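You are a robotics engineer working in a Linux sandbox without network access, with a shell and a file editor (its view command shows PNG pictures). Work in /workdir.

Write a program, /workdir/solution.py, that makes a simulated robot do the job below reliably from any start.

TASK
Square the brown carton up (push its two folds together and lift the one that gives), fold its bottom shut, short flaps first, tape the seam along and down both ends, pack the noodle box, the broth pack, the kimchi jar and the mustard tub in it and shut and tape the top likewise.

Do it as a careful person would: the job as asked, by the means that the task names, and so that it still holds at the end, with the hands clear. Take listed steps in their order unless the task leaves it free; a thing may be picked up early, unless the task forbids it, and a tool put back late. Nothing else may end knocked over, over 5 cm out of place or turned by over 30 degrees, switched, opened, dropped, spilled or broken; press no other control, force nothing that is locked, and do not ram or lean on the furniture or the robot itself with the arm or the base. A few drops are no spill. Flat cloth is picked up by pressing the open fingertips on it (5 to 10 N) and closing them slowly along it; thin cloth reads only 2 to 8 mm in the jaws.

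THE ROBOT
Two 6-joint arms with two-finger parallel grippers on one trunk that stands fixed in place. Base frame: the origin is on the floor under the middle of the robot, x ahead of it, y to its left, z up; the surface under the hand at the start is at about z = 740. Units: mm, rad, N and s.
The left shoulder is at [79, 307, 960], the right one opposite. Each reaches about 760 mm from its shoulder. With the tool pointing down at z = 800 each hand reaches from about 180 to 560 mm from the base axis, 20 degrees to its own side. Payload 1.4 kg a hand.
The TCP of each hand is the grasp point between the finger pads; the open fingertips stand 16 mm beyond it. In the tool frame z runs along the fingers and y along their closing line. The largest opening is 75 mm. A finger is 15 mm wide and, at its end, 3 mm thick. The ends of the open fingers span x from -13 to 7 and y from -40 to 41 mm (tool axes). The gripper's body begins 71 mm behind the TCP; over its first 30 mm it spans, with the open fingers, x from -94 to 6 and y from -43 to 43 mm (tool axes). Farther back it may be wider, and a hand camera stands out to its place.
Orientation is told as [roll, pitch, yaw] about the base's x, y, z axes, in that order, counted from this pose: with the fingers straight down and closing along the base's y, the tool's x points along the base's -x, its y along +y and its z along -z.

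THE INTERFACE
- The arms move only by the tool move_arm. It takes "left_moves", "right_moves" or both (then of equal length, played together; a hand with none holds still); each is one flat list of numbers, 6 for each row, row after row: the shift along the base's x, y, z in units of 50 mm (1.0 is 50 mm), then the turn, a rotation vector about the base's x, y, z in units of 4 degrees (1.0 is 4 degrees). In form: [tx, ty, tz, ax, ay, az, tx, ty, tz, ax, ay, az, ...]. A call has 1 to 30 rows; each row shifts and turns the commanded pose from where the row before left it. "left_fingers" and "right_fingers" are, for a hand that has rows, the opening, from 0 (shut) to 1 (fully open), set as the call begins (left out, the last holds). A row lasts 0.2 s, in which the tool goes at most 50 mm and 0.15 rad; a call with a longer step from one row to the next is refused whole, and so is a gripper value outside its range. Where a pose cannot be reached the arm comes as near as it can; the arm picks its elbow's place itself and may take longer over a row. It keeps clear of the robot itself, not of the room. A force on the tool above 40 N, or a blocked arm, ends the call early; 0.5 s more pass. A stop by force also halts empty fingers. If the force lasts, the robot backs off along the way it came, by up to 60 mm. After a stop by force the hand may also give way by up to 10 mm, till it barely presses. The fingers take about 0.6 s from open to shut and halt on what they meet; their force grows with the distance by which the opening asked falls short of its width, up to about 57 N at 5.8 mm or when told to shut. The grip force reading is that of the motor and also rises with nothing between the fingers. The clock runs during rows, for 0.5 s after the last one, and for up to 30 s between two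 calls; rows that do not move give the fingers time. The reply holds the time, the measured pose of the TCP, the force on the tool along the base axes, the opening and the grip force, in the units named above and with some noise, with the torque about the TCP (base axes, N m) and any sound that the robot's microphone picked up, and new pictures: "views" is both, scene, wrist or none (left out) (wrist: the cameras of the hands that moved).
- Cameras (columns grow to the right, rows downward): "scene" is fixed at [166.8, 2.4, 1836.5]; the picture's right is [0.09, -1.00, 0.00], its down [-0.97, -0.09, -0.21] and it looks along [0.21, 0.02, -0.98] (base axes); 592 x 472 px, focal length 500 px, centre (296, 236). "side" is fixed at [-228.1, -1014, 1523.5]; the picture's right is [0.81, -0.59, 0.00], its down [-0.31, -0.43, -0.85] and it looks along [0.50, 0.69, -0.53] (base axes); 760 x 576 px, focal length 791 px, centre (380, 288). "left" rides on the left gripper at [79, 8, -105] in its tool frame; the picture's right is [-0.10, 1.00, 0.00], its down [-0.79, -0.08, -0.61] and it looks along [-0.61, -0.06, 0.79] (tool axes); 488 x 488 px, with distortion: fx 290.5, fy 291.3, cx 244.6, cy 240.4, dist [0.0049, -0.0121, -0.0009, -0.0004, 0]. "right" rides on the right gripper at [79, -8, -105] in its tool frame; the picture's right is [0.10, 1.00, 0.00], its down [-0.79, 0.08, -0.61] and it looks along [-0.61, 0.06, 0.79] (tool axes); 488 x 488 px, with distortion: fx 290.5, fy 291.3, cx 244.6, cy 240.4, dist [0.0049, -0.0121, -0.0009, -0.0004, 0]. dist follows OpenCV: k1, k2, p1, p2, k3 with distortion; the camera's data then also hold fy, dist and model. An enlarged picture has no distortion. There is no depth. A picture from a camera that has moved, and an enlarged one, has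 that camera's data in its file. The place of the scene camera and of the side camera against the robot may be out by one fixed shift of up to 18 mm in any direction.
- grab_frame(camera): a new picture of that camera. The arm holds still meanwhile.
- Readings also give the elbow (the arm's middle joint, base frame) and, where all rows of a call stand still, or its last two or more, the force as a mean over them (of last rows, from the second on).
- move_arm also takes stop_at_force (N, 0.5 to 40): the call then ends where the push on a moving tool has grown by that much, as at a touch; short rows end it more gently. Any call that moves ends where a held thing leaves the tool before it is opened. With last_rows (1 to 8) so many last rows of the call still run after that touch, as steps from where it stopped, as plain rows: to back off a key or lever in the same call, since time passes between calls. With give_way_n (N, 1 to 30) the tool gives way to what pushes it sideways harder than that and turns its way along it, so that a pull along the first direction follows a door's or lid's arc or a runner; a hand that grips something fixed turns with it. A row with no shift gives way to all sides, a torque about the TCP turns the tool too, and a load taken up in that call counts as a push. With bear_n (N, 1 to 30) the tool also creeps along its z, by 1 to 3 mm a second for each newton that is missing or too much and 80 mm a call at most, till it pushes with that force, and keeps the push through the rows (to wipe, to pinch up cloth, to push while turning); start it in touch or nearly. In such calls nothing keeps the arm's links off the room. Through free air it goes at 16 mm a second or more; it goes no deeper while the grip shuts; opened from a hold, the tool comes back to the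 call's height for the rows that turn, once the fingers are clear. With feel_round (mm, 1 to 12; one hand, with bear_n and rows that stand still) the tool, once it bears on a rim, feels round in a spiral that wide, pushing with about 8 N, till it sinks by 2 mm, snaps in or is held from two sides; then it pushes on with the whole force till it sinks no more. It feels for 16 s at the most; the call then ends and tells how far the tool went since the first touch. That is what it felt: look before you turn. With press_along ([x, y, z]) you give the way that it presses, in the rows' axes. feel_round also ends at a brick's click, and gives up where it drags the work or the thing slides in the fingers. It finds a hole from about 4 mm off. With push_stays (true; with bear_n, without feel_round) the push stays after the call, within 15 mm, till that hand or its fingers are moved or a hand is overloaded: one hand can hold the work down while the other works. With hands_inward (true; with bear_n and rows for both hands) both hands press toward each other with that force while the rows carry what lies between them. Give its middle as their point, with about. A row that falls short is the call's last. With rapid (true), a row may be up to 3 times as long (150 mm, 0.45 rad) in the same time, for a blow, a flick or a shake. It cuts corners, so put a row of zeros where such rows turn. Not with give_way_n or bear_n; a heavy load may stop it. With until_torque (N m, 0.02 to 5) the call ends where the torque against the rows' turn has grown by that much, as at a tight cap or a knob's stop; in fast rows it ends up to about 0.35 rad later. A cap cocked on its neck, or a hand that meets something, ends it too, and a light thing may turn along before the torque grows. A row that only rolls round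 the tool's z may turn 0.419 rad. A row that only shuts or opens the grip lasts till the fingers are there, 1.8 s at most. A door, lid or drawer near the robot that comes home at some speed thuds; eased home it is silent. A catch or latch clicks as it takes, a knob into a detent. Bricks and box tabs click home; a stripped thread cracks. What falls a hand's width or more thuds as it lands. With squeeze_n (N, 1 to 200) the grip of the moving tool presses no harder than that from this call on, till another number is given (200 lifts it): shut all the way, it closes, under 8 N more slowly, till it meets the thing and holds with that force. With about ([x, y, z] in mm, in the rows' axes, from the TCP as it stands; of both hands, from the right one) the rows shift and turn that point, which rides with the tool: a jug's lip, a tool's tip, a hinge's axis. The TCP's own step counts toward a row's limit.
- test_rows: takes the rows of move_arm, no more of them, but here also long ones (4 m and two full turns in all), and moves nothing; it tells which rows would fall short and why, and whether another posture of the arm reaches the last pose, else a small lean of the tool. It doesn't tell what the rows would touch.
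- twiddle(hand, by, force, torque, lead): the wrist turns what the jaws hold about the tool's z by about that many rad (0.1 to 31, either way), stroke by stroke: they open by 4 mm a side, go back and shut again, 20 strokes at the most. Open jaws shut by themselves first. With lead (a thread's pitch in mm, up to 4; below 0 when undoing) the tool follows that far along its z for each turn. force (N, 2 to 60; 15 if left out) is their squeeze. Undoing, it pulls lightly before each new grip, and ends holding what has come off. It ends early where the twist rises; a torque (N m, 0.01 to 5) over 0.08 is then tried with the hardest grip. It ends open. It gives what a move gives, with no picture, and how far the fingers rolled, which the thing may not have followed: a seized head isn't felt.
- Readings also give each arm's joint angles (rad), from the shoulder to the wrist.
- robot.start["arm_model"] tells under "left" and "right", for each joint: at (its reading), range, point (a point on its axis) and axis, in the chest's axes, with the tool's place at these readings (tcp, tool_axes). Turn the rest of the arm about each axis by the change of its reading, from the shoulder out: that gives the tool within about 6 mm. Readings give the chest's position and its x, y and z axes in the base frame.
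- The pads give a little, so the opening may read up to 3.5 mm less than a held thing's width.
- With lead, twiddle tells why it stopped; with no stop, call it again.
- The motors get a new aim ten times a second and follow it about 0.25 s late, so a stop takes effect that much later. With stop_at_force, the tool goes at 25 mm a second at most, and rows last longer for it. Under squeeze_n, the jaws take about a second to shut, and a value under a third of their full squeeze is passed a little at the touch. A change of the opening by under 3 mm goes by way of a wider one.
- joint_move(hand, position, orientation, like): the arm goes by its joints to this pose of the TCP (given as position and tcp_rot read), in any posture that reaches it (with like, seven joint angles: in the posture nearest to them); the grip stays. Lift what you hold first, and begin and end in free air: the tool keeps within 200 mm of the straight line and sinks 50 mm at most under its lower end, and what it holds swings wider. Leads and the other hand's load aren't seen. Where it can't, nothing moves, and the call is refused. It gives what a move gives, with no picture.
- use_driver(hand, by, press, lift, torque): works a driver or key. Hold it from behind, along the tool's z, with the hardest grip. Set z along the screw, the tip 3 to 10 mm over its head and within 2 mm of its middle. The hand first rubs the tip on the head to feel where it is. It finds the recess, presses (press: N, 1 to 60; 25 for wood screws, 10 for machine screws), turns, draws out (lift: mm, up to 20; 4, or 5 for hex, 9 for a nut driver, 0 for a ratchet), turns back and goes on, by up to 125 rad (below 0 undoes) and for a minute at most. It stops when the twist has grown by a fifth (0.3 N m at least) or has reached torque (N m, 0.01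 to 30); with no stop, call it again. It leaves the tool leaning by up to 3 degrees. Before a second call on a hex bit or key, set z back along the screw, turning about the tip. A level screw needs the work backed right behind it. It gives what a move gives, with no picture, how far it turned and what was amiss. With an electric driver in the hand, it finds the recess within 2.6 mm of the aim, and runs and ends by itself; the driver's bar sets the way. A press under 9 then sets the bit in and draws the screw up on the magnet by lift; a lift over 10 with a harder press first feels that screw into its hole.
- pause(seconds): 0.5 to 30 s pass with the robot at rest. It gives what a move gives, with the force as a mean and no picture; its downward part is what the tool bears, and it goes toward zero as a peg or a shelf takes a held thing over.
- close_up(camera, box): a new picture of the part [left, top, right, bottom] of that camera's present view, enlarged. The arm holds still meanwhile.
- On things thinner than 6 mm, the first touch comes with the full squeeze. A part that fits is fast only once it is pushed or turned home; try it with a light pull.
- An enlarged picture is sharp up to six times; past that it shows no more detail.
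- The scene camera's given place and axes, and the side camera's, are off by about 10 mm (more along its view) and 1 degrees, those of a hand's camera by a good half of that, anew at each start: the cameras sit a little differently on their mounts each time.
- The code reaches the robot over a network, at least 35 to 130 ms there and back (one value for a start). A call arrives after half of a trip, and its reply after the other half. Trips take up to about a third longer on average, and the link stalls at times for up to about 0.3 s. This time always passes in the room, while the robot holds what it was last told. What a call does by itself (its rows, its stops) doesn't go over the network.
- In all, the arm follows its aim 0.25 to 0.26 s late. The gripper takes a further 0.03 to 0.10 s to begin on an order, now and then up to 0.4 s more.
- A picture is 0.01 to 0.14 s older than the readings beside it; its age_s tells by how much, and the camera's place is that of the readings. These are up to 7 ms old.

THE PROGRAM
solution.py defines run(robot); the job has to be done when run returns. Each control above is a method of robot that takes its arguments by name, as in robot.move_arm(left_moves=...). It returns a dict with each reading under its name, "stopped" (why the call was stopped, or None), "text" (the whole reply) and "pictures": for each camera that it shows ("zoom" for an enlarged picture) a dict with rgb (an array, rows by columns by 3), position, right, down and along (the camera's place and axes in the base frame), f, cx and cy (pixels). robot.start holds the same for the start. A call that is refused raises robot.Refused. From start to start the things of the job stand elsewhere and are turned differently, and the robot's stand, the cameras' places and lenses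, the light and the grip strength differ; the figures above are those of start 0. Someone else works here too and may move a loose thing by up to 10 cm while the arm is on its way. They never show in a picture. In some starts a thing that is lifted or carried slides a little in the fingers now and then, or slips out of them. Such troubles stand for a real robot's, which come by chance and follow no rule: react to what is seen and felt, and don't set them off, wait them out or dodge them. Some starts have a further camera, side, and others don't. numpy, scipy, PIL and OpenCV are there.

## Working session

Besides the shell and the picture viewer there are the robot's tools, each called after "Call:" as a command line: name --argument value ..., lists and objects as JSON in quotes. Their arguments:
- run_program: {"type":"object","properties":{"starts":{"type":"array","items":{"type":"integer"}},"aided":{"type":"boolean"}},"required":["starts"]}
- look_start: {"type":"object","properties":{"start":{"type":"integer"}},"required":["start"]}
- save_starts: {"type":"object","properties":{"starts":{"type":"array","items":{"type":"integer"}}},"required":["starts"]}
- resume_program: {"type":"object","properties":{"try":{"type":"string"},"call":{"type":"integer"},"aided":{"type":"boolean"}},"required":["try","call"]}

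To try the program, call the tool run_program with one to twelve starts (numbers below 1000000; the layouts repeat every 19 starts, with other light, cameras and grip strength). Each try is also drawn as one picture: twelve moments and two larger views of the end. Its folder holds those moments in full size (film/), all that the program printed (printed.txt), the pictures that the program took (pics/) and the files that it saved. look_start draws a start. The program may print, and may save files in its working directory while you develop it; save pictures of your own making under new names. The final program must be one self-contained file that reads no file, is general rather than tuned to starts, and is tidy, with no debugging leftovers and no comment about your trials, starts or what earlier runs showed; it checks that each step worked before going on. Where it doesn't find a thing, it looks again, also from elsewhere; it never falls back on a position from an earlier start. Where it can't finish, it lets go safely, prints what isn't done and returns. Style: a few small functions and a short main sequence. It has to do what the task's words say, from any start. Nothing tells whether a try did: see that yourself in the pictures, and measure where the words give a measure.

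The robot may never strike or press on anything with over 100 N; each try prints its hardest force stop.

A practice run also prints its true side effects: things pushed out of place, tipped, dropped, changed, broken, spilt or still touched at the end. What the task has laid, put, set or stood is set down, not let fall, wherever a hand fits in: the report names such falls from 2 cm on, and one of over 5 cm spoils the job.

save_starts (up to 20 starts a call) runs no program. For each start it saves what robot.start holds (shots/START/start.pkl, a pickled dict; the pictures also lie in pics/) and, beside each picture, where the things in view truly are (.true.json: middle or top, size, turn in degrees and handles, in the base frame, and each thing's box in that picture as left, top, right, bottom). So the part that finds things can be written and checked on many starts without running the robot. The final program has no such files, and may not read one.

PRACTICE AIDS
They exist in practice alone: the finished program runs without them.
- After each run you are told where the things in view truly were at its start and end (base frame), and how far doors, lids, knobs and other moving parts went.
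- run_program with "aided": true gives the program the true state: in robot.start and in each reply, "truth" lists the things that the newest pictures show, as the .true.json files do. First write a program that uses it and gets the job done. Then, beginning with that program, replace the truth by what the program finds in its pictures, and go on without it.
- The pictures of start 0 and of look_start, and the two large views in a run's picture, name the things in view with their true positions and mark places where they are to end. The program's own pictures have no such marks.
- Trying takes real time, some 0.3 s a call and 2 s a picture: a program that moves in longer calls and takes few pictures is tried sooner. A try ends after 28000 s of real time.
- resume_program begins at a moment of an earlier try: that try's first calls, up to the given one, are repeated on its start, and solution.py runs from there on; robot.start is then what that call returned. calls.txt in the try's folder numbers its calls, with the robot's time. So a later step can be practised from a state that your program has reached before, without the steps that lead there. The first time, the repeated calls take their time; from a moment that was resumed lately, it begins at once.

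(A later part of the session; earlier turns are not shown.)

```bash
cd /workdir && cat src/motion.py src/vision.py; cat exp/drops.py
```

```text
class Hand:
    """One arm. Its joints are springs, so it is aimed past where it is to be by what its loads bend it.

    An aim is a pair of the TCP's position and axes; p and R are the last one given.
    """

    def __init__(self, rig, side):
        self.rig, self.side, self.sign = rig, side, 1 if side == 'left' else -1
        self.weight, self.centre, self.mount, self.table = 0.0, TCP, ZERO, TABLE
        self.holds = self.source = None
        self.rest = chain(side, vec(self.sign * 1.1, -0.25, 1.65, 1.35, 0, 0))[1]
        self.sync()

    def read(self, name):
        return np.array(self.rig.last[self.side + '_' + name], float)

    @property
    def axes(self):
        return Rotation.from_euler('xyz', self.read('tcp_rot')).as_matrix() @ DOWN

    @property
    def width(self):
        return float(self.read('grip_width'))

    @property
    def parked(self):
        return norm(self.p - self.rest[0]) < 30

    def where(self, point=TIP):
        return self.read('position') + self.axes @ point

    def outward(self, P):
        return unit((P - SHOULDER[self.side]) * (1, 1, 0))

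    def reaches(self, P, R, point=TIP, margin=0):
        return slack(self.side, P - R @ point, R) > 0.06 + margin / 150

    def leaned(self, P, R, point=TIP):
        """Axes R, leaned outward as far as it takes to reach P with them."""
        choices = (turn(np.cross(self.outward(P), Z), lean) @ R for lean in range(0, 60, 3))
        return next((Q for Q in choices if self.reaches(P, Q, point)), R)

    def pose(self, P, R, push=ZERO, point=TIP):
        """The aim that brings a point of the tool to P, with axes R, while it pushes there with this force."""
        bend = np.zeros(6)
        for _ in range(2):
            q = posture(self.side, P, R, point, bend)
            hinges, (p, Q) = chain(self.side, q)
            forces = [(P, push), (p + Q @ self.centre, self.weight * Z)]
            bend = vec(*[sum(axis @ np.cross(at - place, f) for at, f in forces) for axis, place in hinges]) / STIFFNESS
        return chain(self.side, q + bend)[1]

    def line(self, A, B, R, point=TIP):
        """The aims on the straight way from A to B."""
        return [self.pose(P, self.leaned(P, R, point), point=point) for P in np.linspace(A, B, 2 + int(norm(B - A) / 40))]

    def swing(self, goal, start=None):
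        """The aims on the way to a goal when each joint turns evenly."""
        a, b = joints(self.side, *(start or (self.p, self.R))), joints(self.side, *goal)
        steps = 1 + int(abs(b - a).max() / 0.25)
        return [chain(self.side, a + (b - a) * k / steps)[1] for k in range(1, steps)] + [goal]

    def rise(self, height, point=TIP):
        """The aims straight up to a height."""
        here = self.where(point)
        return self.line(here, vec(*here[:2], height), self.axes, point)[1:] if here[2] < height - 5 else [(self.p, self.R)]

    def route(self, P, R, height, point=TIP):
        """The aims up to a height, across and down to P."""
        up, down = self.rise(height, point), self.line(vec(*P[:2], max(height, P[2])), P, R, point)
        return up + self.swing(down[0], up[-1]) + down[1:]

    def sync(self):
        """Work the aim out from the readings; right only where the tool touches nothing."""
        self.p, self.R = self.pose(self.where(TCP), self.axes, point=TCP)

    def relax(self):
        """Stop pushing."""
        self.go(self.pose(self.where(), self.axes), speed=100)

    def go(self, *aims, jaws=None, **options):
        return self.rig.play({self: list(aims)}, {self: jaws}, **options)

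    def shift(self, d, **options):
        return self.go((self.p + d, self.R), **options)

    def leave(self, d, **options):
        """Go by d into free air."""
        self.shift(d, **options)
        self.sync()

    def settle(self, P, R, point=TIP):
        """Bring a point of the free tool closely to P."""
        self.go(self.pose(P, R, point=point), speed=80)
        self.sync()
        self.go(self.pose(P, R, point=point), speed=60)

    def touch(self, d, force):
        """Feel along d; True where the tool seemed to meet something."""
        return not self.shift(d, speed=15, stop_at_force=force)

    def lower(self, drop, force, **options):
        """Creep down till the tool presses with a force, which it must within a drop; gives where its tip then is."""
        heights = [self.where()[2]]
        while len(heights) < 2 or heights[-2] - heights[-1] > force:
            check(heights[0] - heights[-1] < drop, 'the %s hand met nothing under it' % self.side)
            self.grip(None, 9, bear_n=force, press_along=DOWNWARD, **options)
            heights.append(self.where()[2])
        self.sync()
        return self.where()

    def bear(self, P, R, push, point=TIP, tries=6):
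        """From P on, go the way of a push until something takes it; gives where the point then is."""
        way = unit(push)
        for _ in range(tries):
            p, Q = self.pose(P, R, push, point)
            self.go((p, Q), speed=50)
            free, F = self.pose(P, R, point=point)
            gone, give = (self.where(point) - P) @ way, (p + Q @ point - free - F @ point) @ way
            if gone < 0.35 * give:
                return self.where(point)
            P = P + gone * way
        raise Failed('the %s hand did not meet the carton' % self.side)

    def grip(self, jaws, rows=4, **options):
        self.go(*[(self.p, self.R)] * rows, jaws=jaws, **options)


class Rig:
    """Both arms, and what the robot has heard."""

    def __init__(self, robot):
        self.robot, self.last, self.heard = robot, robot.start, []
        self.hands = self.left, self.right = Hand(self, 'left'), Hand(self, 'right')

    def play(self, paths, jaws=None, speed=220.0, spin=38.0, patience=8, **options):
        """Take the hands through their aims together (mm/s, degrees/s). False where a touch ended it."""
        tracks, call = self.tracks(paths, speed, spin), dict(options)
        for hand, track in tracks.items():
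            call[hand.side + '_moves'] = [float(v) for (p0, R0), (p1, R1) in zip(track, track[1:31])
                                          for v in np.r_[(p1 - p0) / 50, rotvec(R1 @ R0.T) / (4 * RAD)]]
            if jaws and jaws.get(hand) is not None:
                call[hand.side + '_fingers'] = min(jaws[hand] / OPENING, 1.0)
        self.last = self.robot.move_arm(**call)
        self.heard += ' '.join(line for line in self.last['text'].split('\n') if 'heard' in line).replace(',', ' ').split()
        if self.last['stopped']:
            self.sync(*tracks)
            check('stop_at_force' in options, self.last['stopped'])
            return False
        short = {m[1]: (int(m[2]), float(m[3])) for m in re.finditer(r'(\w+) hand out of reach.*?row (\d+).*?short by ([\d.]+) mm', self.last['text'])}
        row = min([30, len(track) - 1] + [row for row, _ in short.values()])
        for hand, track in tracks.items():
            (p0, R0), (p1, R1) = track[row - 1:row + 1]
            back = min(short.get(hand.side, (0, 0))[1] / max(norm(p1 - p0), 1), 1)
            hand.p, hand.R = p1 + back * (p0 - p1), cv2.Rodrigues(back * rotvec(R0 @ R1.T))[0] @ R1
        ended = row == len(track) - 1
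        check(all(miss < (6 if ended else 60) and patience for _, miss in short.values()), 'a pose was out of reach')
        rest = {hand: track[row + 1:] for hand, track in tracks.items()}
        return ended or self.play(rest, jaws, speed * 1.01, spin * 1.01, patience - bool(short), **options)

    @staticmethod
    def tracks(paths, speed, spin):
        """The aims of each hand, row by row."""
        tracks = {hand: [(hand.p, hand.R)] for hand in paths}
        for k in range(max(map(len, paths.values()))):
            legs = {hand: (tracks[hand][-1], nearest(hand.side, *path[min(k, len(path) - 1)])) for hand, path in paths.items()}
            seconds = max(max(norm(p1 - p0) / speed, norm(rotvec(R1 @ R0.T)) / (spin * RAD)) for (p0, R0), (p1, R1) in legs.values())
            shares = np.linspace(0, 1, 1 + max(1, int(np.ceil(seconds / 0.2))))[1:]
            for hand, ((p0, R0), (p1, R1)) in legs.items():
                w = rotvec(R1 @ R0.T)
                tracks[hand] += [nearest(hand.side, p0 + (p1 - p0) * t, cv2.Rodrigues(w * t)[0] @ R0) for t in shares]
        return tracks

    def both(self, aim_of, *steps, **options):
        """Take both hands through the aims that a function gives for each hand and step."""
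        self.play({hand: [aim_of(hand, *step) for step in steps] for hand in self.hands}, **options)

    def gather(self, aim_of, step, left, right):
        """Swing both hands to such an aim, with their jaws open this wide."""
        self.play({hand: hand.swing(aim_of(hand, *step)) for hand in self.hands}, {self.left: left, self.right: right})

    def squeeze(self, aim_of, first, steps, force, speed):
        """Press the fingertips toward each other at a first step, and keep up that force through the others."""
        self.both(aim_of, (*first, 24, 0))
        self.both(aim_of, (*first, 0, 0), (*first, 0, force), speed=40)
        self.both(aim_of, *[(*step, 0, force) for step in [first] * 8 + steps], speed=speed, bear_n=force, hands_inward=True)
        self.both(aim_of, (*steps[-1], 0, 0), (*steps[-1], 30, 0), speed=50)
        self.sync()

    def park(self, *hands):
        """Swing hands, or else both, to their sides, out of the scene camera's view of the table."""
        away = {hand: hand.swing(hand.rest) for hand in hands or self.hands if not hand.parked}
        if away:
            self.play(away)
            self.sync(*away)

    def sync(self, *hands):
        for hand in hands or self.hands:
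            hand.sync()

    def pause(self, seconds):
        self.last = self.robot.pause(seconds=seconds)

    def listen(self):
        """The sounds heard since the last listening."""
        heard, self.heard = self.heard, []
        return heard

    def picture(self, camera):
        return self.robot.grab_frame(camera=camera)['pictures'][camera]


# ---------------------------------------------------------------- seeing

class Shape:
    """How a thing looks: its convex parts, the turn after which they look the same, its own colour and
    that colour's share of it, and the colours inside and outside its outline."""

    def __init__(self, parts, period, colour, share, inside='thing', outside='table'):
        self.parts, self.period, self.colour, self.share = parts, period, colour, share
        self.inside, self.outside = inside, outside
        self.size = np.ptp(np.vstack(parts), axis=0)


class View:
    """A picture with its camera, sorted by colour."""

    def __init__(self, picture, shift=ZERO):
        self.origin = picture['position'] + shift
        self.axes = np.column_stack([picture[k] for k in ('right', 'down', 'along')])
        self.lens = np.array([[picture['f'], 0, picture['cx']], [0, picture.get('fy', picture['f']), picture['cy']], Z])
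        rgb = picture['rgb']
        if picture.get('dist') is not None:
            rgb = cv2.undistort(rgb, self.lens, np.array(picture['dist'], float))
        r, g, b = np.log(cv2.GaussianBlur(rgb.astype(np.float32), (0, 0), 0.7) + 12).transpose(2, 0, 1)
        green, warm, light = g - (r + b) / 2, (r - b) / 2, (r + g + b) / 3
        white = (abs(green) < 0.04) & (abs(warm) < 0.12) & (light > 4)
        if white.mean() > 0.003:
            warm = warm - np.median(warm[white])
        table = (green > 0.1) & (abs(warm) < 0.1)
        light = light - (np.median(light[table]) if table.mean() > 0.01 else np.percentile(light, 70))
        table = (green - warm > np.interp(light, (-1, 0, 0.3), (0.1, 0.075, 0.04))) & (green + warm > 0.03) & (abs(warm) < 0.15)
        dark = (light < -0.35) & ~table & (abs(warm) < 0.13) & (green > -0.1)
        red = (green < -0.12) & (warm > 0.15)
        brown = (warm > 0.12) & (green > -0.06) & (green < 0.16) & ~table
        grey = (light < 0.1) & ~table & (abs(warm) < 0.1) & (green > -0.1)
        masks = {'table': table, 'dark': dark, 'light': ~dark, 'thing': ~table & ~dark, 'grey': grey, 'not grey': ~grey,
                 'red': red, 'not red': ~red & ~dark, 'brown': brown, 'not brown': ~brown,
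                 'pale': (light > -0.1) & ~table & (abs(warm - 0.03) < 0.12) & (green > -0.05),
                 'tape': (warm > 0.25) & (green > 0.08) & (green < 0.62 * warm),
                 'blue': warm < -0.17, 'yellow': (green > 0.16) & (warm > 0.2), 'lightness': light}
        self.masks = {name: mask.astype(np.float32) for name, mask in masks.items()}

    def project(self, P):
        seen = (P - self.origin) @ self.axes @ self.lens.T
        return seen[..., :2] / np.maximum(seen[..., 2:], 1)

    def sample(self, mask, pixels):
        return cv2.remap(self.masks[mask], pixels.astype(np.float32), None, cv2.INTER_LINEAR)

    def outline(self, parts):
        """Points along the common outline of convex parts, and the way out at each in the picture."""
        points, normals, hulls = [], [], []
        for part in parts:
            pixels = self.project(part).astype(np.float32)
            hull = cv2.convexHull(pixels, returnPoints=False).ravel()
            hulls.append(pixels[hull])
            for i, j in zip(hull, np.roll(hull, -1)):
                step = pixels[j] - pixels[i]
                count = int(np.clip(norm(step) / 3, 1, 60))
                points += [part[i] + (part[j] - part[i]) * (k + 0.5) / count for k in range(count)]
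                normals += [unit((step[1], -step[0]))] * count
        points, normals = np.array(points), np.array(normals)
        outer = [all(cv2.pointPolygonTest(hull, tuple(pixel), False) < 0 for hull in hulls) for pixel in self.project(points) + 3 * normals]
        return points[outer], normals[outer]

    def ignore(self, decoys):
        """Leave out pixels that are brown without the carton; count glare between card, and all that card encloses, as carton."""
        card = np.maximum(self.masks['brown'], self.masks['tape']) * ~decoys
        faces = cv2.morphologyEx(card, cv2.MORPH_OPEN, np.ones((15, 15)))
        card = np.maximum(card, cv2.morphologyEx(faces, cv2.MORPH_CLOSE, np.ones((35, 35))) * (1 - self.masks['table']) * self.masks['light'])
        card = binary_fill_holes(cv2.morphologyEx(card, cv2.MORPH_CLOSE, np.ones((5, 5)))) | decoys
        self.masks['brown'], self.masks['not brown'] = (card & ~decoys).astype(np.float32), (~card).astype(np.float32)

    def edges(self, pixels, normals, reach, inside, outside):
        """How far out from each pixel the inside gives way to the outside, and whether it does."""
        steps = np.arange(-reach - 4, reach + 4.1, 0.5)
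        lines = pixels[:, None] + steps[:, None] * normals[:, None]
        inner, outer = (uniform_filter1d(self.sample(mask, lines), 5) for mask in (inside, outside))
        score = inner[:, :-12] * outer[:, 12:] * (1 - 0.25 * abs(steps[6:-6]) / reach)
        best = steps[6:-6][score.argmax(1)]
        weight = score ** 4 * (abs(steps[6:-6] - best[:, None]) < 4) + 1e-9
        return weight @ steps[6:-6] / weight.sum(1), score.max(1) > 0.5

    def slide(self, points, normals, offsets, mask, step):
        """The offset that puts most points of an outline on the border of a mask, and their share."""
        pixels = self.project(points + offsets[:, None])
        shares = (self.sample(mask, pixels - step * normals) * (1 - self.sample(mask, pixels + step * normals))).mean(1)
        return offsets[shares.argmax()], shares.max()

    def fit(self, parts, origin, axes, spread, reach, inside, outside):
        """Shift and turn a model till its outline lies on edges; spread: how far (mm, degrees) it may be off.
        Gives its origin, its axes and the share of its outline that was found."""
        def posed(points, x):
            return origin + x[:3] + (points - origin) @ Rotation.from_rotvec(x[3:] * RAD).as_matrix().T

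        parts, x = [origin + part @ axes.T for part in parts], np.zeros(6)
        pixel = norm(origin - self.origin) / self.lens[0, 0]
        for share in (1, 1, 0.6, 0.4, 0.25, 0.15, 0.1):
            points, normals = self.outline([posed(part, x) for part in parts])
            pixels = self.project(points)
            width = max(3.0, round(share * reach / pixel))
            gaps, found = self.edges(pixels, normals, width, inside, outside)
            points = origin + (points - origin - x[:3]) @ Rotation.from_rotvec(x[3:] * RAD).as_matrix()
            slopes = np.column_stack([((self.project(posed(points, x + d)) - pixels) * normals).sum(1) for d in np.eye(6)])
            step, prior = np.zeros(6), np.diag(30 / np.square(spread))
            for _ in range(4):
                weights = found / (1 + np.square((gaps - slopes @ step) / (0.4 * width)))
                step = np.linalg.solve(slopes.T * weights @ slopes + prior, slopes.T @ (weights * gaps) - prior @ x)
            x = x + step
        visible = np.mean(sum(self.sample(mask, pixels[:, None]) for mask in (inside, outside)) > 0.5)
        support = np.mean(found & (abs(gaps - slopes @ step) < max(1.5, 2.5 / pixel))) / max(visible, 0.75)
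        return origin + x[:3], Rotation.from_rotvec(x[3:] * RAD).as_matrix() @ axes, support

    def guesses(self, shape, near, radius):
        """The likeliest places of a shape within a radius, with their scores, from a map of the picture at its height."""
        cell = max(3.0, shape.size[:2].min() / 25)
        extent = int(np.linalg.norm(np.vstack(shape.parts)[:, :2], axis=1).max() / cell) + 6
        span = np.arange(-int(radius / cell) - extent, int(radius / cell) + extent + 1) * cell
        grid = np.stack(np.broadcast_arrays(near[0] + span, near[1] + span[:, None], TABLE + 0.7 * shape.size[2]), -1)
        maps = [self.sample(name, self.project(grid)) for name in (shape.colour, shape.inside, shape.outside)]
        azimuths, scores = np.arange(0, shape.period, 10), []
        for azimuth in azimuths:
            body = np.zeros((2 * extent + 1,) * 2, np.float32)
            for part in shape.parts:
                corners = np.round((part @ turn(Z, azimuth).T)[:, :2] / cell + extent).astype(np.int32)
                cv2.fillConvexPoly(body, cv2.convexHull(corners), 1)
            rim = cv2.dilate(body, np.ones((9, 9))) - cv2.dilate(body, np.ones((3, 3)))
            colour, filled, free = (cv2.filter2D(m, -1, kernel / kernel.sum()) for m, kernel in zip(maps, (body, body, rim)))
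            scores.append(np.minimum(colour / shape.share, 1) * filled ** 2 * (0.2 + free))
        best, guesses = np.max(scores, 0) * (np.hypot(span, span[:, None]) <= radius), []
        while best.max() > 0.15 and len(guesses) < 3:
            i, j = np.unravel_index(best.argmax(), best.shape)
            guesses.append((Frame(*grid[i, j, :2], azimuths[np.argmax([s[i, j] for s in scores])]), float(best[i, j])))
            cv2.circle(best, (int(j), int(i)), extent // 2, 0, -1)
        return guesses

    def match(self, shape, guess, depth, tilt):
        """The place near a guess where a shape fits, and the share of its outline found there."""
        spread, top = vec(30, 30, depth, tilt, tilt, 15), shape.size[2]
        origin, axes, support = self.fit(shape.parts, guess.origin, guess.axes, spread, 12 + top / 8, shape.inside, shape.outside)
        x, y, z = origin + top * (axes[:, 2] - Z)
        return Frame(x, y, azimuth_of(axes[:, 0]), z), support

    def misfit(self, shape, place):
        """How wide (pixels) the border is, on average, in which a shape at a place and the picture differ."""
        body = np.zeros_like(self.masks[shape.inside])
        for part in shape.parts:
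            cv2.fillConvexPoly(body, cv2.convexHull(np.round(16 * self.project(place.world(part))).astype(np.int32)), 1, shift=4)
        round_it = cv2.dilate(body, np.ones((61, 61))) - body
        return (body * self.masks[shape.outside] + round_it * self.masks[shape.inside]).sum() / (4 * np.sqrt(body.sum() + 1))

    def isolated(self, shape):
        """The shape as told from any background by the convex patches of its own colour."""
        own = cv2.morphologyEx(cv2.morphologyEx(self.masks[shape.colour], cv2.MORPH_OPEN, np.ones((2, 2))), cv2.MORPH_CLOSE, np.ones((7, 7)))
        for contour in cv2.findContours(own.astype(np.uint8), cv2.RETR_EXTERNAL, cv2.CHAIN_APPROX_SIMPLE)[0]:
            cv2.fillConvexPoly(own, cv2.convexHull(contour), 1)
        self.masks['patch'], self.masks['no patch'] = own, (1 - own) * self.masks['light']
        return Shape(shape.parts, shape.period, shape.colour, shape.share, 'patch', 'no patch')

    def best_match(self, shape, near, radius, depth, tilt):
        guesses = self.guesses(shape, near.origin, radius)
        guesses += [(guess.moved(by=near.azimuth - guess.azimuth), score) for guess, score in guesses[:1] if shape.period > 1]
        matches = [(*self.match(shape, guess, depth, tilt), score) for guess, score in guesses]
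        return max(matches, key=lambda m: m[1] * m[2], default=(None, 0, 0))[:2]

    def rate(self, shape, near, radius, depth=1, tilt=0.01, doubt=0):
        """Where a shape fits best, and the share of its outline found; depth and tilt: how far the table may seem out of place.
        If that share is under doubt against the table, the shape is also looked for by its own colour."""
        matches = [self.best_match(shape, near, radius, depth, tilt)]
        if matches[0][1] < doubt:
            matches.append(self.best_match(self.isolated(shape), near, radius, depth, tilt))
        return max(matches, key=lambda m: m[1])

    def find(self, shape, near, *how, **options):
        """Where a shape stands, or None."""
        frame, support = self.rate(shape, near, *how, **options)
        return frame.facing(near.azimuth, shape.period) if support > 0.3 else None
def truly(name):
    t = TRUTH.get(name); return t and (t['centre'], t['yaw'], t['tilt'])
def drop_item(scene, name, rng):
    hand = scene.rig.left
    locate(scene, name)
    place, first, last = plan_move(scene, name, lambda p: 0 if min(z.gap(footprint(name, p)) for z in obstacles(scene, name)) > 45 else 5)
    pick_up(scene, hand, name, first, CARRY_HEIGHT)
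    P, R = place.world(last[1]) + 70 * Z, place.axes @ last[2]
    hand.go(*hand.route(P, R, P[2]), speed=150)
    way = turn(Z, rng.uniform(-130, 130)) @ hand.outward(P)
    hand.go(hand.pose(P - 25 * Z, turn(np.cross(way, Z), 58) @ R), speed=100)
    hand.grip(OPENING, squeeze_n=200); scene.rig.pause(2)
    hand.grip(0)
    raise Failed('test drop')
def drop_gun(scene, rng):
    gun, hand = scene.gun, scene.rig.right
    gun.take()
    strip = Strip(gun, scene.station.moved(z=UPRIGHT, by=52))
    hand.go(*hand.swing(strip.waiting()), speed=150)
    back = Rig.tracks({hand: hand.swing(gun.lying(gun.place, gun.grip, 150))}, 220, 38)[hand]
    share = rng.uniform(0.05, 0.9)
    hand.go(*back[1:2 + int(share * len(back))])
    log('DROP GUN at', '%.2f' % share, show(hand.where()))
    hand.grip(45); hand.weight = 0
    scene.rig.pause(2); hand.grip(0)
    raise Failed('test drop')
@guarded
def run(robot):
    n = int(os.getcwd().split('start')[-1]); rng = np.random.default_rng(n)
    scene = Scene(Rig(robot)); persist(scene, survey)
    try:
        for name in rng.permutation(['broth pack', 'kimchi jar', 'mustard tub']):
            name = str(name)
            attempt(scene, drop_item, name, rng); scene.find_carton(); log('DROPPED', name, truly(name))
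            persist(scene, locate, name); scene.find_carton(); log('RESULT', name, truly(name))
    except Failed as e: log('ITEMS FAILED', e); snap('fail'); scene.things = {}
    try:
        for k in range(4):
            attempt(scene, drop_gun, rng); scene.look(); snap('gun'); log('DROPPED gun', truly('red tape gun'))
            persist(scene, put_gun_aside); log('RESULT gun', truly('red tape gun'))
    except Failed as e: log('GUN FAILED', e); snap('fail')
```

```bash
cd /workdir && cat src/carton.py src/kin.py; grep -h "DROP\|RESULT\|FAILED" runs/078_start{55,60,62,65,70}/log.txt | cut -c1-200; ls runs/078_start62 runs/078_start62/pics | head -40
```

```text
# ---------------------------------------------------------------- making the carton

def choose_station(scene):
    """Where the carton is to stand: between the table's edge and the leaflet, clear of the gun, and within both arms' reach."""
    def x_of(line):
        return line.origin[0] + (line.origin[1] + 150) * line.along[1]

    x = max(x_of(scene.edge) + 125, np.clip(x_of(scene.leaflet) - 150, 370, 400))
    reach = SHOULDER['left'][1] - np.sqrt(580 ** 2 - (x - SHOULDER['left'][0]) ** 2)
    scene.station = Frame(x, max(reach, scene.carton.origin[1] - 20, scene.gun.home.world(Gun.ROLL)[1] + 260), 90)


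def drag(scene, goal):
    """Slide the flat carton to a goal, with a fingertip of each hand pressing on it."""
    rig, flat = scene.rig, scene.carton
    spots = {hand: vec(125 * hand.sign, np.clip((flat.at(125 * hand.sign)[0] - 340) / -flat.across[0], -105, 0), 9)
             for hand in rig.hands}

    def on_card(hand, share, lift, pull=0):
        P, ahead = (flat.toward(goal, k).world(spots[hand]) + lift * Z for k in (share, share + 0.1))
        R = hand.leaned(P, aim(slant(hand.outward(P), 15 * (hand.sign > 0)), -hand.outward(P)))
        return hand.pose(P, R, pull * unit(ahead - P))

    rig.gather(on_card, (0, 130), 0, 0)
    rig.both(on_card, (0, 16))
    rig.both(on_card, *[(0, 16)] * 14, *[(k / 6, 16, 3.5) for k in range(7)], (1, 16), speed=75, bear_n=6, press_along=DOWNWARD)
    rig.play({hand: [(hand.p + 40 * Z, hand.R)] for hand in rig.hands})
    rig.sync()
    rig.both(on_card, (1, 130))
    scene.carton = goal


def lay_ready(scene):
    """Make room round the flat carton and lay it straight before the station."""
    x, y, _ = scene.station.origin
    goal = Frame(x, max(scene.carton.origin[1], y - 105, scene.gun.home.world(Gun.ROLL)[1] + 322), 90)
    for _ in range(4):
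        flat = scene.carton
        left, near, _ = goal.local(flat.origin)
        ready = -14 < left < 28 and abs(near) < 24 and abs(flat.azimuth - 90) < 6
        end = flat if ready else goal
        fold, swept = end.moved(FLAT.size[0] / 2), [Zone(flat.toward(end, k / 3), *FLAT.size[:2], margin=15) for k in range(4)]
        opened = [Zone(fold.moved(b=-25), 150, 190), Zone(fold.moved(-sidestep(scene, end)), 210, 290), turning_zone(scene)]
        clear(scene, swept + opened, within=0 if ready else 8)
        if ready:
            return scene.carton
        drag(scene, goal.moved(4))
        scene.find_carton()
    raise Failed('the flat carton would not slide into place')


def sidestep(scene, flat):
    """How far the carton is pulled to the right while it opens."""
    return np.clip(flat.origin[1] + SHORT / 2 - scene.station.origin[1], 0, 90)


def opening(hand, fold, R, side, deg, squeeze, down=0, ahead=0):
    """The aim that holds the carton's right fold, which lay at fold, opened by an angle."""
    P = fold + SHORT * ((cos(2) - cos(deg)) * side + (sin(deg) - sin(2)) * Z)
    diagonal = unit((LONG + SHORT * cos(deg)) * side - SHORT * sin(deg) * Z)
    return hand.pose(P, R, squeeze * diagonal - down * Z + ahead * side)


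def pry(hand, post, table, R, side):
    """Push the right fold toward the post and lift it till it gives; gives where it lay.
    Pushed too low, the carton rises shut; too high, the finger slips over the fold."""
    def advance(*angles, speed=40):
        hand.go(*[opening(hand, fold, R, side, deg, np.interp(deg, (20, 40), (22, 7))) for deg in angles], speed=speed)
        return (hand.where() - fold) @ side

    height, step, last = 9.0, 2.2, 0
    for _ in range(6):
        hand.settle(table + height * Z, R)
        while (post - hand.where()) @ side > 392:
            hand.touch(((post - hand.where()) @ side - 345) * side, 3)
        fold = hand.where()
        held = (post - fold) @ side > 355 and advance(2) < 32 and advance(4, 7, 12, 20, speed=20) < 50
        if held and advance(25, 30, 35, 40, 45) > 46:
            return fold
        table = table + ((post - table) @ side - 402) * side
        if held:
            advance(35, 25, 15, 8, 2)
        else:
            hand.go(hand.pose(hand.where() + 20 * Z, R), hand.pose(table + 45 * Z, R), speed=100)
        way = 1 if held else -1
        step /= 2 if way == -last else 1
        height, last = height + way * step, way
    raise Failed('neither fold would give')


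def square_up(scene):
    """The left hand stands as a post at one fold; the right one pushes the other fold against it and lifts it."""
    flat, rig = lay_ready(scene), scene.rig
    left, right, side = rig.left, rig.right, flat.along
    axes = {hand: aim(-0.3 * flat.across - 0.38 * hand.sign * side - 0.85 * Z, flat.across) for hand in rig.hands}

    def beside(hand, height):
        return hand.pose(flat.at(hand.sign * (FLAT.size[0] / 2 + 17), 0, height), axes[hand])

    def opened(*how):
        return opening(right, fold, axes[right], side, *how)

    rig.gather(beside, [150], 4, 0)
    rig.both(beside, [24])
    table = right.lower(40, 5)
    right.leave(20 * Z)
    left.lower(40, 5)
    post = left.lower(15, 15, push_stays=True)
    check(max(table[2], post[2]) < TABLE + 14, 'the fingers did not meet the table')
    fold = pry(right, post, table, axes[right], side)
    right.go(*[opened(deg, 7) for deg in range(50, 71, 5)], speed=60)
    left.leave(20 * Z)
    step = -sidestep(scene, flat) * side
    rig.play({hand: [(hand.p + step, hand.R)] for hand in rig.hands}, speed=60)
    fold = fold + step
    right.go(*[opened(deg, 5, (deg - 70) * 0.4) for deg in range(75, 91, 5)], speed=60)
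    left.leave(25 * side + 40 * Z)
    left.shift(100 * side + 120 * Z)
    right.go(*[opened(deg, 0, 8 - (deg - 90) / 12.5, (140 - deg) / 20) for deg in range(95, 136, 5)], speed=60)
    for deg in (140, 145):
        if right.read('force')[2] < 17:
            right.go(opened(deg, 0, 4), speed=60)
    rig.pause(8)
    right.go(*[opened(deg, 0, np.interp(deg, (90, 135), (0, 5))) for deg in range(140, 89, -5)], speed=60)
    right.leave(60 * Z - 30 * side)
    scene.carton = Frame(*(fold + (SHORT + LONG / 2) * side)[:2], flat.azimuth)


def stand_up(scene, height):
    """Pinch the lying carton's upper near flap and stand the carton on its far end, at the station."""
    clear(scene, [turning_zone(scene)])
    hand, tube, half = scene.rig.left, scene.carton, (height + FLAP) / 2
    first, last = tube.origin + half * X, scene.station.origin - OUTER_SHORT / 2 * X

    def axes(pitch):
        ahead = turn(Y, pitch) @ X
        return aim(ahead - Y, ahead + Y)

    def tipped(share, body, pitch, lift):
        hinge = first + share * (last - first) + turn(Y, body) @ vec(-height, 0, 155) + lift * Z
        return hand.pose(hinge - 52 * turn(Y, pitch) @ X + 45 * Y, axes(pitch), point=TCP)

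    P, back = tube.at(45, half, 155) + turn(Y, 45) @ vec(20, 0, 26), -60 * axes(45)[:, 2]
    hand.go(*hand.route(P + back, axes(45), P[2] + 70, TCP), jaws=OPENING)
    hand.go(hand.pose(P, axes(45), point=TCP), speed=100)
    hand.go(tipped(0, 8, 45, 0), jaws=0, speed=70, squeeze_n=200)
    hand.go(tipped(0.36, 20, 45, 8), tipped(0.7, 35, 48, 20), tipped(1, 55, 68, 20), speed=120)
    hand.go(tipped(1, 60, 72, 0), tipped(1, 70, 78, -1), tipped(1, 80, 81, -1), tipped(1, 90, 84, 0), speed=70)
    hand.grip(38)
    hand.leave(-70 * hand.R[:, 2])
    hand.go(*hand.rise(TABLE + height + FLAP + 30))
    scene.carton = scene.station


def fold_short_flaps(scene, height):
    """Each hand bends a short flap far past level and holds it there, so that it springs back to about level."""
    rig, top = scene.rig, scene.carton.moved(z=height)

    def on_flap(hand, deg, r=56):
        out = hand.sign * top.along
        normal = cos(deg) * out + sin(deg) * Z
        P = top.at(hand.sign * (LONG / 2 - r * sin(deg)), 0, r * cos(deg) - CARD) + 8 * normal
        z = slant(-out, np.interp(deg, (0, 90, 135, 160), (42, 40, 30, 18)), -top.across, np.interp(deg, (-25, 40), (12, 3)))
        return hand.pose(P, aim(z, out), -np.interp(deg, (-5, 15), (0, 3)) * normal)

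    rig.gather(on_flap, (-30, 115), 49, 49)
    rig.both(on_flap, (-30, 62), [0], [20], [40], [65], [90], speed=80)
    rig.both(on_flap, [110], [130], [145], [156], stop_at_force=22)
    rig.pause(8)
    depth = max(top.local(hand.where())[2] for hand in rig.hands)
    rig.both(on_flap, [145], [130], [110], [90], [45], (10, 110), (-20, 130), speed=120)
    check(depth < -35, 'a short flap would not go in')
    scene.find_carton(folded(height, 0, 0))


def fold_long_flaps(scene, height):
    """Each hand in turn bends a long flap down to level, so that it stays leaning in, while the other backs the carton up."""
    turn_to(scene, height, 90, 6, leeway=6)
    rig, top = scene.rig, scene.carton.moved(z=height)
    steps = (-7, 56), (0, 56, 3), (15, 55, 6), (42, 50, 6), (48, 30, 6), (46, 8, 7), (45, -3, 8)

    def on_flap(hand, inward, above, force=0, away=0):
        out, deg = -hand.sign * top.across, azimuth_of((abs(above), max(inward + 7, 0)))
        P = top.at(z=above) + (SHORT / 2 - inward) * out + away * (top.along if hand.sign > 0 else Z / 3)
        if hand.sign > 0:
            z = slant(-top.along, np.interp(deg, (0, 90), (64, 50)), out, np.interp(deg, (0, 60), (3, -10)))
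        else:
            z = slant(-out, np.interp(deg, (0, 60), (38 if above > 0 else 32, 50)))
        return hand.pose(P, aim(z, top.across), -force * (cos(deg) * out + sin(deg) * Z))

    rig.gather(on_flap, (-35, 70, 0, 150), 0, OPENING)
    for hand, other, low, aside in ((rig.right, rig.left, 16, 30), (rig.left, rig.right, -18, 0)):
        rig.play({hand: [on_flap(hand, -30, 56)], other: [on_flap(other, -25, z, 0, aside) for z in (56, low)]}, speed=150)
        rig.play({hand: [on_flap(hand, *step) for step in steps],
                  other: [on_flap(other, -7, low, force, aside) for force in (0, 3, 4.5, 3, 1, 0, 0)]}, speed=60)
        rig.pause(3)
        reached = top.local(hand.where())[2]
        rig.play({hand: [on_flap(hand, *step) for step in ((40, 30, 2), (25, 55), (5, 80), (-25, 80))],
                  other: [on_flap(other, -25, z, 0, aside) for z in (low, 56, 80)]}, speed=120)
        check(reached < 27, 'a long flap would not go down')
    rig.both(on_flap, (-10, 110, 0, 100))
    found = scene.find_carton(folded(height, 49, 49), folded(height, 0, 49), folded(height, 49, 0))
    check(abs(top.local(found.origin)[1]) < 35, 'a long flap would not give')


def swivel(scene, height, goal, force):
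    """Squeeze the carton's ends between the fingertips and turn it on the table to a goal."""
    clear(scene, [turning_zone(scene)])
    rig, start = scene.rig, scene.carton

    def at_end(hand, share, gap, push=0, z=-25):
        box = start.toward(goal, share)
        lean, ahead = (31, 15) if hand.sign > 0 else np.array([25, 22]) + (box.azimuth - 90) / 55 * vec(-7.5, 30)
        fingers = slant(-hand.sign * box.along, lean, -box.across, ahead)
        R = turn(fingers, 25 * (hand.sign > 0)) @ aim(fingers, box.across)
        return hand.pose(box.at(hand.sign * (116 + gap), 0, height + z), R, -hand.sign * push * box.along)

    rig.gather(at_end, (0, 45, 0, 90), 0, 0)
    rig.squeeze(at_end, [0], [[k / 6] for k in range(1, 7)], force, 90)
    rig.both(at_end, (1, 45, 0, 90))
    scene.carton = goal


def turn_to(scene, height, azimuth, force, leeway=0):
    """Bring the carton onto the station at an azimuth; each new try allows a little more."""
    goal = scene.station.moved(by=azimuth - 90)
    for k in range(leeway, leeway + 5):
        off = azimuth - scene.carton.azimuth
        if scene.carton.distance(goal) < 18 + 3 * k and abs(off) < 3.5 + k:
            return
        if k < leeway + 4:
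            attempt(scene, swivel, height, goal.moved(by=np.clip(off, -2, 2)), force)
            scene.find_carton()
    raise Failed('the carton would not turn')


def lay_down(scene):
    """Lift the carton by two fingertips near its near wall, so that it swings onto its far wall, and set it down."""
    turn_to(scene, UPTURNED, 91, 6)
    rig, box = scene.rig, scene.carton

    def pivot(hand, share, across, z, pitch, gap, push):
        place = box.toward(scene.station, share)
        ahead = cos(pitch) * -place.across - sin(pitch) * Z
        fingers = cos(36) * ahead - hand.sign * sin(36) * place.along
        R = turn(fingers, -25 * hand.sign) @ aim(fingers, np.cross(place.along, ahead))
        return hand.pose(place.at(hand.sign * (116 + gap), across, z), R, -hand.sign * push * place.along)

    rig.gather(pivot, (0, 20, 250, 55, 45, 0), 0, 0)
    steps = [(0, 17, 161, 64), (0.5, 24, 186, 78), (1, 20, 174, 88), (1, 18, 136, 88), (1, 0, 120, 95), (1, -22, 99, 100)]
    rig.squeeze(pivot, (0, 20, 132, 55), steps, 10, 80)
    rig.both(pivot, (1, -22, 250, 75, 50, 0))
    scene.carton = scene.station.moved(b=25)


def turn_over(scene):
    """Lay the carton on its side and stand it on its taped bottom, as far as the camera shows that to be needed."""
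    on_side, on_end = lying(UPRIGHT), standing(UPRIGHT + FLAP)
    for _ in range(2 * TRIES + 1):
        if scene.state is on_side:
            if abs(scene.carton.azimuth - 90) > 14:
                turn_to(scene, OUTER_SHORT, 90, 6, leeway=7)
            attempt(scene, stand_up, UPRIGHT)
            scene.find_carton(on_end, on_side)
        elif scene.is_shut():
            attempt(scene, lay_down)
            scene.find_carton(on_side, on_end)
        else:
            return
    raise Failed('the carton would not turn over')
"""Square up, fold, tape, pack and shut a carton with two arms.

Millimetres, newtons and degrees in the robot's base frame; joint angles are in radians.
"""
import re
from collections import Counter, namedtuple
from itertools import product

import cv2
import numpy as np
from scipy.ndimage import binary_fill_holes, distance_transform_edt, uniform_filter1d
from scipy.optimize import least_squares
from scipy.spatial.transform import Rotation

TABLE = 740.0
X, Y, Z = np.eye(3)
ZERO = np.zeros(3)
DOWN, DOWNWARD = np.diag([-1.0, 1.0, -1.0]), [0, 0, -1]
RAD = np.pi / 180


class Failed(Exception):
    """A step of the job did not work."""


def check(condition, complaint):
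    if not condition:
        raise Failed(complaint)


# ---------------------------------------------------------------- geometry

def vec(*a):
    return np.array(a, float)


def norm(v):
    return np.linalg.norm(v)


def unit(v):
    return np.asarray(v, float) / norm(v)


def sin(deg):
    return np.sin(deg * RAD)


def cos(deg):
    return np.cos(deg * RAD)


def level(v, normal):
    """The part of a vector that lies square to a unit normal."""
    return v - (v @ normal) * normal


def azimuth_of(v):
    return np.arctan2(v[1], v[0]) / RAD


def turn(axis, deg):
    return cv2.Rodrigues(unit(axis) * deg * RAD)[0]


def rotvec(R):
    return Rotation.from_matrix(R).as_rotvec()


def aim(z, x):
    """Tool axes with the fingers along z and the camera's side toward x."""
    z = unit(z)
    x = unit(level(x, z))
    return np.column_stack([x, np.cross(z, x), z])


def slant(toward, by, ahead=X, then=0):
    """Straight down, leaned toward one level direction and then about it toward another."""
    return sin(by) * toward + cos(by) * (sin(then) * ahead - cos(then) * Z)


def block(length, width, height, at=ZERO):
    return np.array(list(product((-length / 2, length / 2), (-width / 2, width / 2), (0, height)))) + at


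def drum(width, height, at=ZERO):
    return np.array([(width / 2 * cos(a), width / 2 * sin(a), z) for a in range(0, 360, 15) for z in (0, height)]) + at


def grid(length, width, step):
    """Level offsets of up to a length and a width either way."""
    return np.array(list(product(np.arange(-length, length + 0.1, step), np.arange(-width, width + 0.1, step), [0])))


class Frame:
    """Where something stands: a point under its middle and the azimuth of its length."""

    def __init__(self, x, y, azimuth=0.0, z=TABLE):
        self.origin, self.azimuth = vec(x, y, z), azimuth
        self.axes = turn(Z, azimuth)
        self.along, self.across = self.axes[:, 0], self.axes[:, 1]

    def at(self, a=0, b=0, z=0):
        return self.origin + self.axes @ vec(a, b, z)

    def world(self, points):
        return self.origin + points @ self.axes.T

    def local(self, points):
        return (points - self.origin) @ self.axes

    def moved(self, a=0, b=0, z=0, by=0):
        x, y, z = self.at(a, b, z)
        return Frame(x, y, self.azimuth + by, z)

    def facing(self, azimuth, period=180):
        """The same, counted the way round that is nearest to an azimuth."""
        return self.moved(by=period * round((azimuth - self.azimuth) / period))

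    def toward(self, other, share):
        return self.moved(*share * self.local(other.origin), by=share * (other.azimuth - self.azimuth))

    def distance(self, other):
        return norm((other.origin - self.origin)[:2])


class Zone:
    """An upright block of space, with its corners rounded by a margin."""

    def __init__(self, frame, length, width, height=500, margin=0):
        self.frame, self.half, self.height, self.margin = frame, vec(length, width) / 2, height, margin

    def gap(self, points):
        local = self.frame.local(points)
        beside = np.linalg.norm(np.maximum(abs(local[:, :2]) - self.half, 0), axis=1) - self.margin
        return np.hypot(np.maximum(beside, 0), np.maximum(local[:, 2] - self.height, 0)).min()


# ---------------------------------------------------------------- the arms

SHOULDER = {'left': vec(60, 300, 960), 'right': vec(60, -300, 960)}
LINKS = [(Z, 20 * X), (Y, 264 * Z), (Y, 252.2 * Z), (Y, 73.9 * Z), (X, ZERO), (Z, vec(44, 0, 166.3))]
LIMITS = np.array([[-2.5, 2.5], [-1.536, 2.06], [0.38, 2.814], [-1.296, 1.776], [-1.536, 1.536], [-2.06, 2.06]])
STIFFNESS = vec(400, 400, 400, 13, 10.5, 10) * 1000
TCP, TIP = ZERO, vec(-3, 0, 16)
OPENING = 75.0


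def chain(side, q):
    """Axis and place of each joint, and the tool's pose, at these joint angles."""
    p, R, hinges = SHOULDER[side], np.eye(3), []
    for (axis, link), angle in zip(LINKS, q):
        hinges.append((R @ axis, p))
        R = R @ turn(axis, angle / RAD)
        p = p + R @ link
    return hinges, (p, R)


def joints(side, p, R):
    """The six joint angles for a tool pose, elbow up; the arm is stretched where the pose is too far."""
    upper, fore, wrist = (link[2] for _, link in LINKS[1:4])
    w = p - R @ LINKS[5][1] - SHOULDER[side]
    L = turn(Z, -azimuth_of(w)) @ R
    pitch = np.arctan2(L[0, 2], L[2, 2]) % (2 * np.pi)
    r = np.hypot(w[0], w[1]) - LINKS[0][1][0] - wrist * np.sin(pitch)
    h = w[2] - wrist * np.cos(pitch)
    bend = np.arccos(np.clip((r * r + h * h - upper ** 2 - fore ** 2) / (2 * upper * fore), -1, 1))
    lift = np.arctan2(r, h) - np.arctan2(fore * np.sin(bend), upper + fore * np.cos(bend))
    across = vec(np.cos(pitch), 0, -np.sin(pitch))
    roll = np.arctan2(-across @ L[:, 1], across @ L[:, 0])
    return vec(azimuth_of(w) * RAD, lift, bend, pitch - lift - bend, -np.arcsin(L[1, 2]), roll)


def slack(side, p, R):
    """How far (rad) the tightest joint is from its end at this pose; below 0: out of reach."""
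    q = joints(side, p, R)
    return min((q - LIMITS[:, 0]).min(), (LIMITS[:, 1] - q).min())


def posture(side, P, R, point=TIP, bend=np.zeros(6), margin=0.05):
    """Joint angles that bring a point of the tool to P and leave room for a bend, with axes as near to R as they can be."""
    low, high = LIMITS[:, 0] + margin - np.minimum(bend, 0), LIMITS[:, 1] - margin - np.maximum(bend, 0)
    q = joints(side, P - R @ point, R)

    def miss(q):
        p, Q = chain(side, q)[1]
        return np.r_[p + Q @ point - P, 30 * rotvec(Q @ R.T)]

    return q if np.all((low <= q) & (q <= high)) else least_squares(miss, np.clip(q, low, high), bounds=(low, high), ftol=1e-3).x


def nearest(side, p, R):
    """A pose, or where it is out of reach one near it that is not."""
    return (p, R) if slack(side, p, R) > 0.02 else chain(side, posture(side, p + R @ TIP, R, margin=0.02))[1]
DROPPED broth pack ([297.0, 186.0, 775.0], -123.0, 56)
RESULT broth pack ([297.0, 186.0, 775.0], -123.0, 56)
DROPPED kimchi jar ([430.0, 99.0, 770.0], -105.0, 0)
RESULT kimchi jar ([430.0, 99.0, 770.0], -105.0, 0)
DROPPED mustard tub ([418.0, 198.0, 760.0], 42.0, 0)
RESULT mustard tub ([418.0, 198.0, 760.0], 42.0, 0)
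DROP GUN at 0.47 [ 351 -414 1076]
DROPPED gun ([360.0, -493.0, 767.0], 119.0, 176)
GUN FAILED it failed 6 times
DROPPED mustard tub ([485.0, 226.0, 768.0], -1.0, 45)
RESULT mustard tub ([485.0, 226.0, 768.0], -1.0, 45)
 77#43 pick_up l broth pack (0.00,[ 0  0 45],R) 875 FAILED Failed the broth pack is not where it was
DROPPED broth pack ([578.0, 58.0, 772.0], -136.0, 0)
RESULT broth pack ([578.0, 58.0, 772.0], -136.0, 0)
DROPPED kimchi jar ([424.0, 92.0, 767.0], 117.0, 89)
RESULT kimchi jar ([383.0, 145.0, 771.0], -35.0, 177)
DROP GUN at 0.89 [ 367 -543  932]
DROPPED gun ([381.0, -518.0, 769.0], 5.0, 0)
253#140 seize ([45  0 27],R) FAILED Failed the fingers missed the tape gun
253#140 lay F(329,-585,740|39) ([45  0 27],R) FAILED Failed the fingers missed the tape gun
RESULT gun ([381.0, -518.0, 769.0], 5.0, 0)
322#182 take  FAILED Failed the tape gun is not in sight
DROPPED gun ([381.0, -518.0, 769.0], 5.0, 0)
RESULT gun ([381.0, -518.0, 769.0], 5.0, 0)
352#204 take  FAILED Failed the tape gun is not in sight
DROPPED gun ([381.0, -518.0, 769.0], 5.0, 0)
RESULT gun ([381.0, -518.0, 769.0], 5.0, 0)
381#226 take  FAILED Failed the tape gun is not in sight
DROPPED gun ([381.0, -518.0, 769.0], 5.0, 0)
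RESULT gun ([381.0, -518.0, 769.0], 5.0, 0)
DROPPED broth pack ([305.0, 149.0, 772.0], -76.0, 0)
RESULT broth pack ([303.0, 150.0, 768.0], 122.0, 90)
DROPPED kimchi jar ([481.0, 326.0, 770.0], 43.0, 0)
RESULT kimchi jar ([481.0, 326.0, 770.0], 43.0, 0)
DROPPED mustard tub ([450.0, 87.0, 760.0], -18.0, 0)
RESULT mustard tub ([450.0, 87.0, 760.0], -18.0, 0)
DROP GUN at 0.64 [ 402 -422 1035]
DROPPED gun ([507.0, -575.0, 769.0], 14.0, 0)
RESULT gun ([456.0, -440.0, 769.0], 51.0, 0)
DROP GUN at 0.84 [ 432 -462  962]
DROPPED gun ([496.0, -444.0, 769.0], 85.0, 0)
323#187 seize ([45  0 27],R) FAILED Failed the tape gun is not where it was
323#187 lay F(406,-529,740|51) ([45  0 27],R) FAILED Failed the tape gun is not where it was
341#202 seize ([45  0 27],R) FAILED Failed the tape gun is not where it was
341#202 lay F(406,-529,740|51) ([45  0 27],R) FAILED Failed the tape gun is not where it was
360#217 seize ([45  0 27],R) FAILED Failed the tape gun is not where it was
360#217 lay F(406,-529,740|51) ([45  0 27],R) FAILED Failed the tape gun is not where it was
378#232 seize ([45  0 27],R) FAILED Failed the tape gun is not where it was
378#232 lay F(406,-529,740|51) ([45  0 27],R) FAILED Failed the tape gun is not where it was
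397#247 seize ([45  0 27],R) FAILED Failed the tape gun is not where it was
397#247 lay F(406,-529,740|51) ([45  0 27],R) FAILED Failed the tape gun is not where it was
415#262 seize ([45  0 27],R) FAILED Failed the tape gun is not where it was
415#262 lay F(406,-529,740|51) ([45  0 27],R) FAILED Failed the tape gun is not where it was
GUN FAILED it failed 6 times
 53#38 back_off  FAILED Failed a pose was out of reach
 61#48 back_off  FAILED Failed a pose was out of reach
 70#58 back_off  FAILED Failed a pose was out of reach
 78#68 back_off  FAILED Failed a pose was out of reach
ITEMS FAILED the hands could not back off
DROP GUN at 0.24 [ 359 -279 1139]
133#106 back_off  FAILED Failed a pose was out of reach
141#116 back_off  FAILED Failed a pose was out of reach
150#126 back_off  FAILED Failed a pose was out of reach
158#136 back_off  FAILED Failed a pose was out of reach
GUN FAILED the hands could not back off
DROPPED kimchi jar ([544.0, 266.0, 770.0], -4.0, 0)
RESULT kimchi jar ([544.0, 266.0, 770.0], -4.0, 0)
DROPPED mustard tub ([539.0, 145.0, 763.0], 70.0, 88)
ITEMS FAILED it failed 6 times
DROP GUN at 0.68 [ 421 -446 1022]
DROPPED gun ([330.0, -608.0, 767.0], 154.0, 176)
GUN FAILED it failed 6 times
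runs/078_start62:
calls.txt
film
film.png
log.txt
moves.txt
pics
printed.txt
s01_tips.jpg
s02_red.jpg
s03_bro.jpg
s04_bro.jpg
s05_box.jpg
s06_bro.jpg
s07_bro.jpg
s08_bro.jpg
s09_bro.jpg
s10_bro.jpg
s11_box.jpg
s12_box.jpg
s13_kim.jpg
s14_kim.jpg
s15_box.jpg
s16_kim.jpg
s17_kim.jpg
s18_box.jpg
s19_mus.jpg
s20_mus.jpg
s21_box.jpg
s22_mus.jpg
s23_mus.jpg
s24_box.jpg
s25_red.jpg
s26_red.jpg
s27_red.jpg
s28_red.jpg
s29_red.jpg
s30_red.jpg
s31_gun.jpg
s32_red.jpg
```

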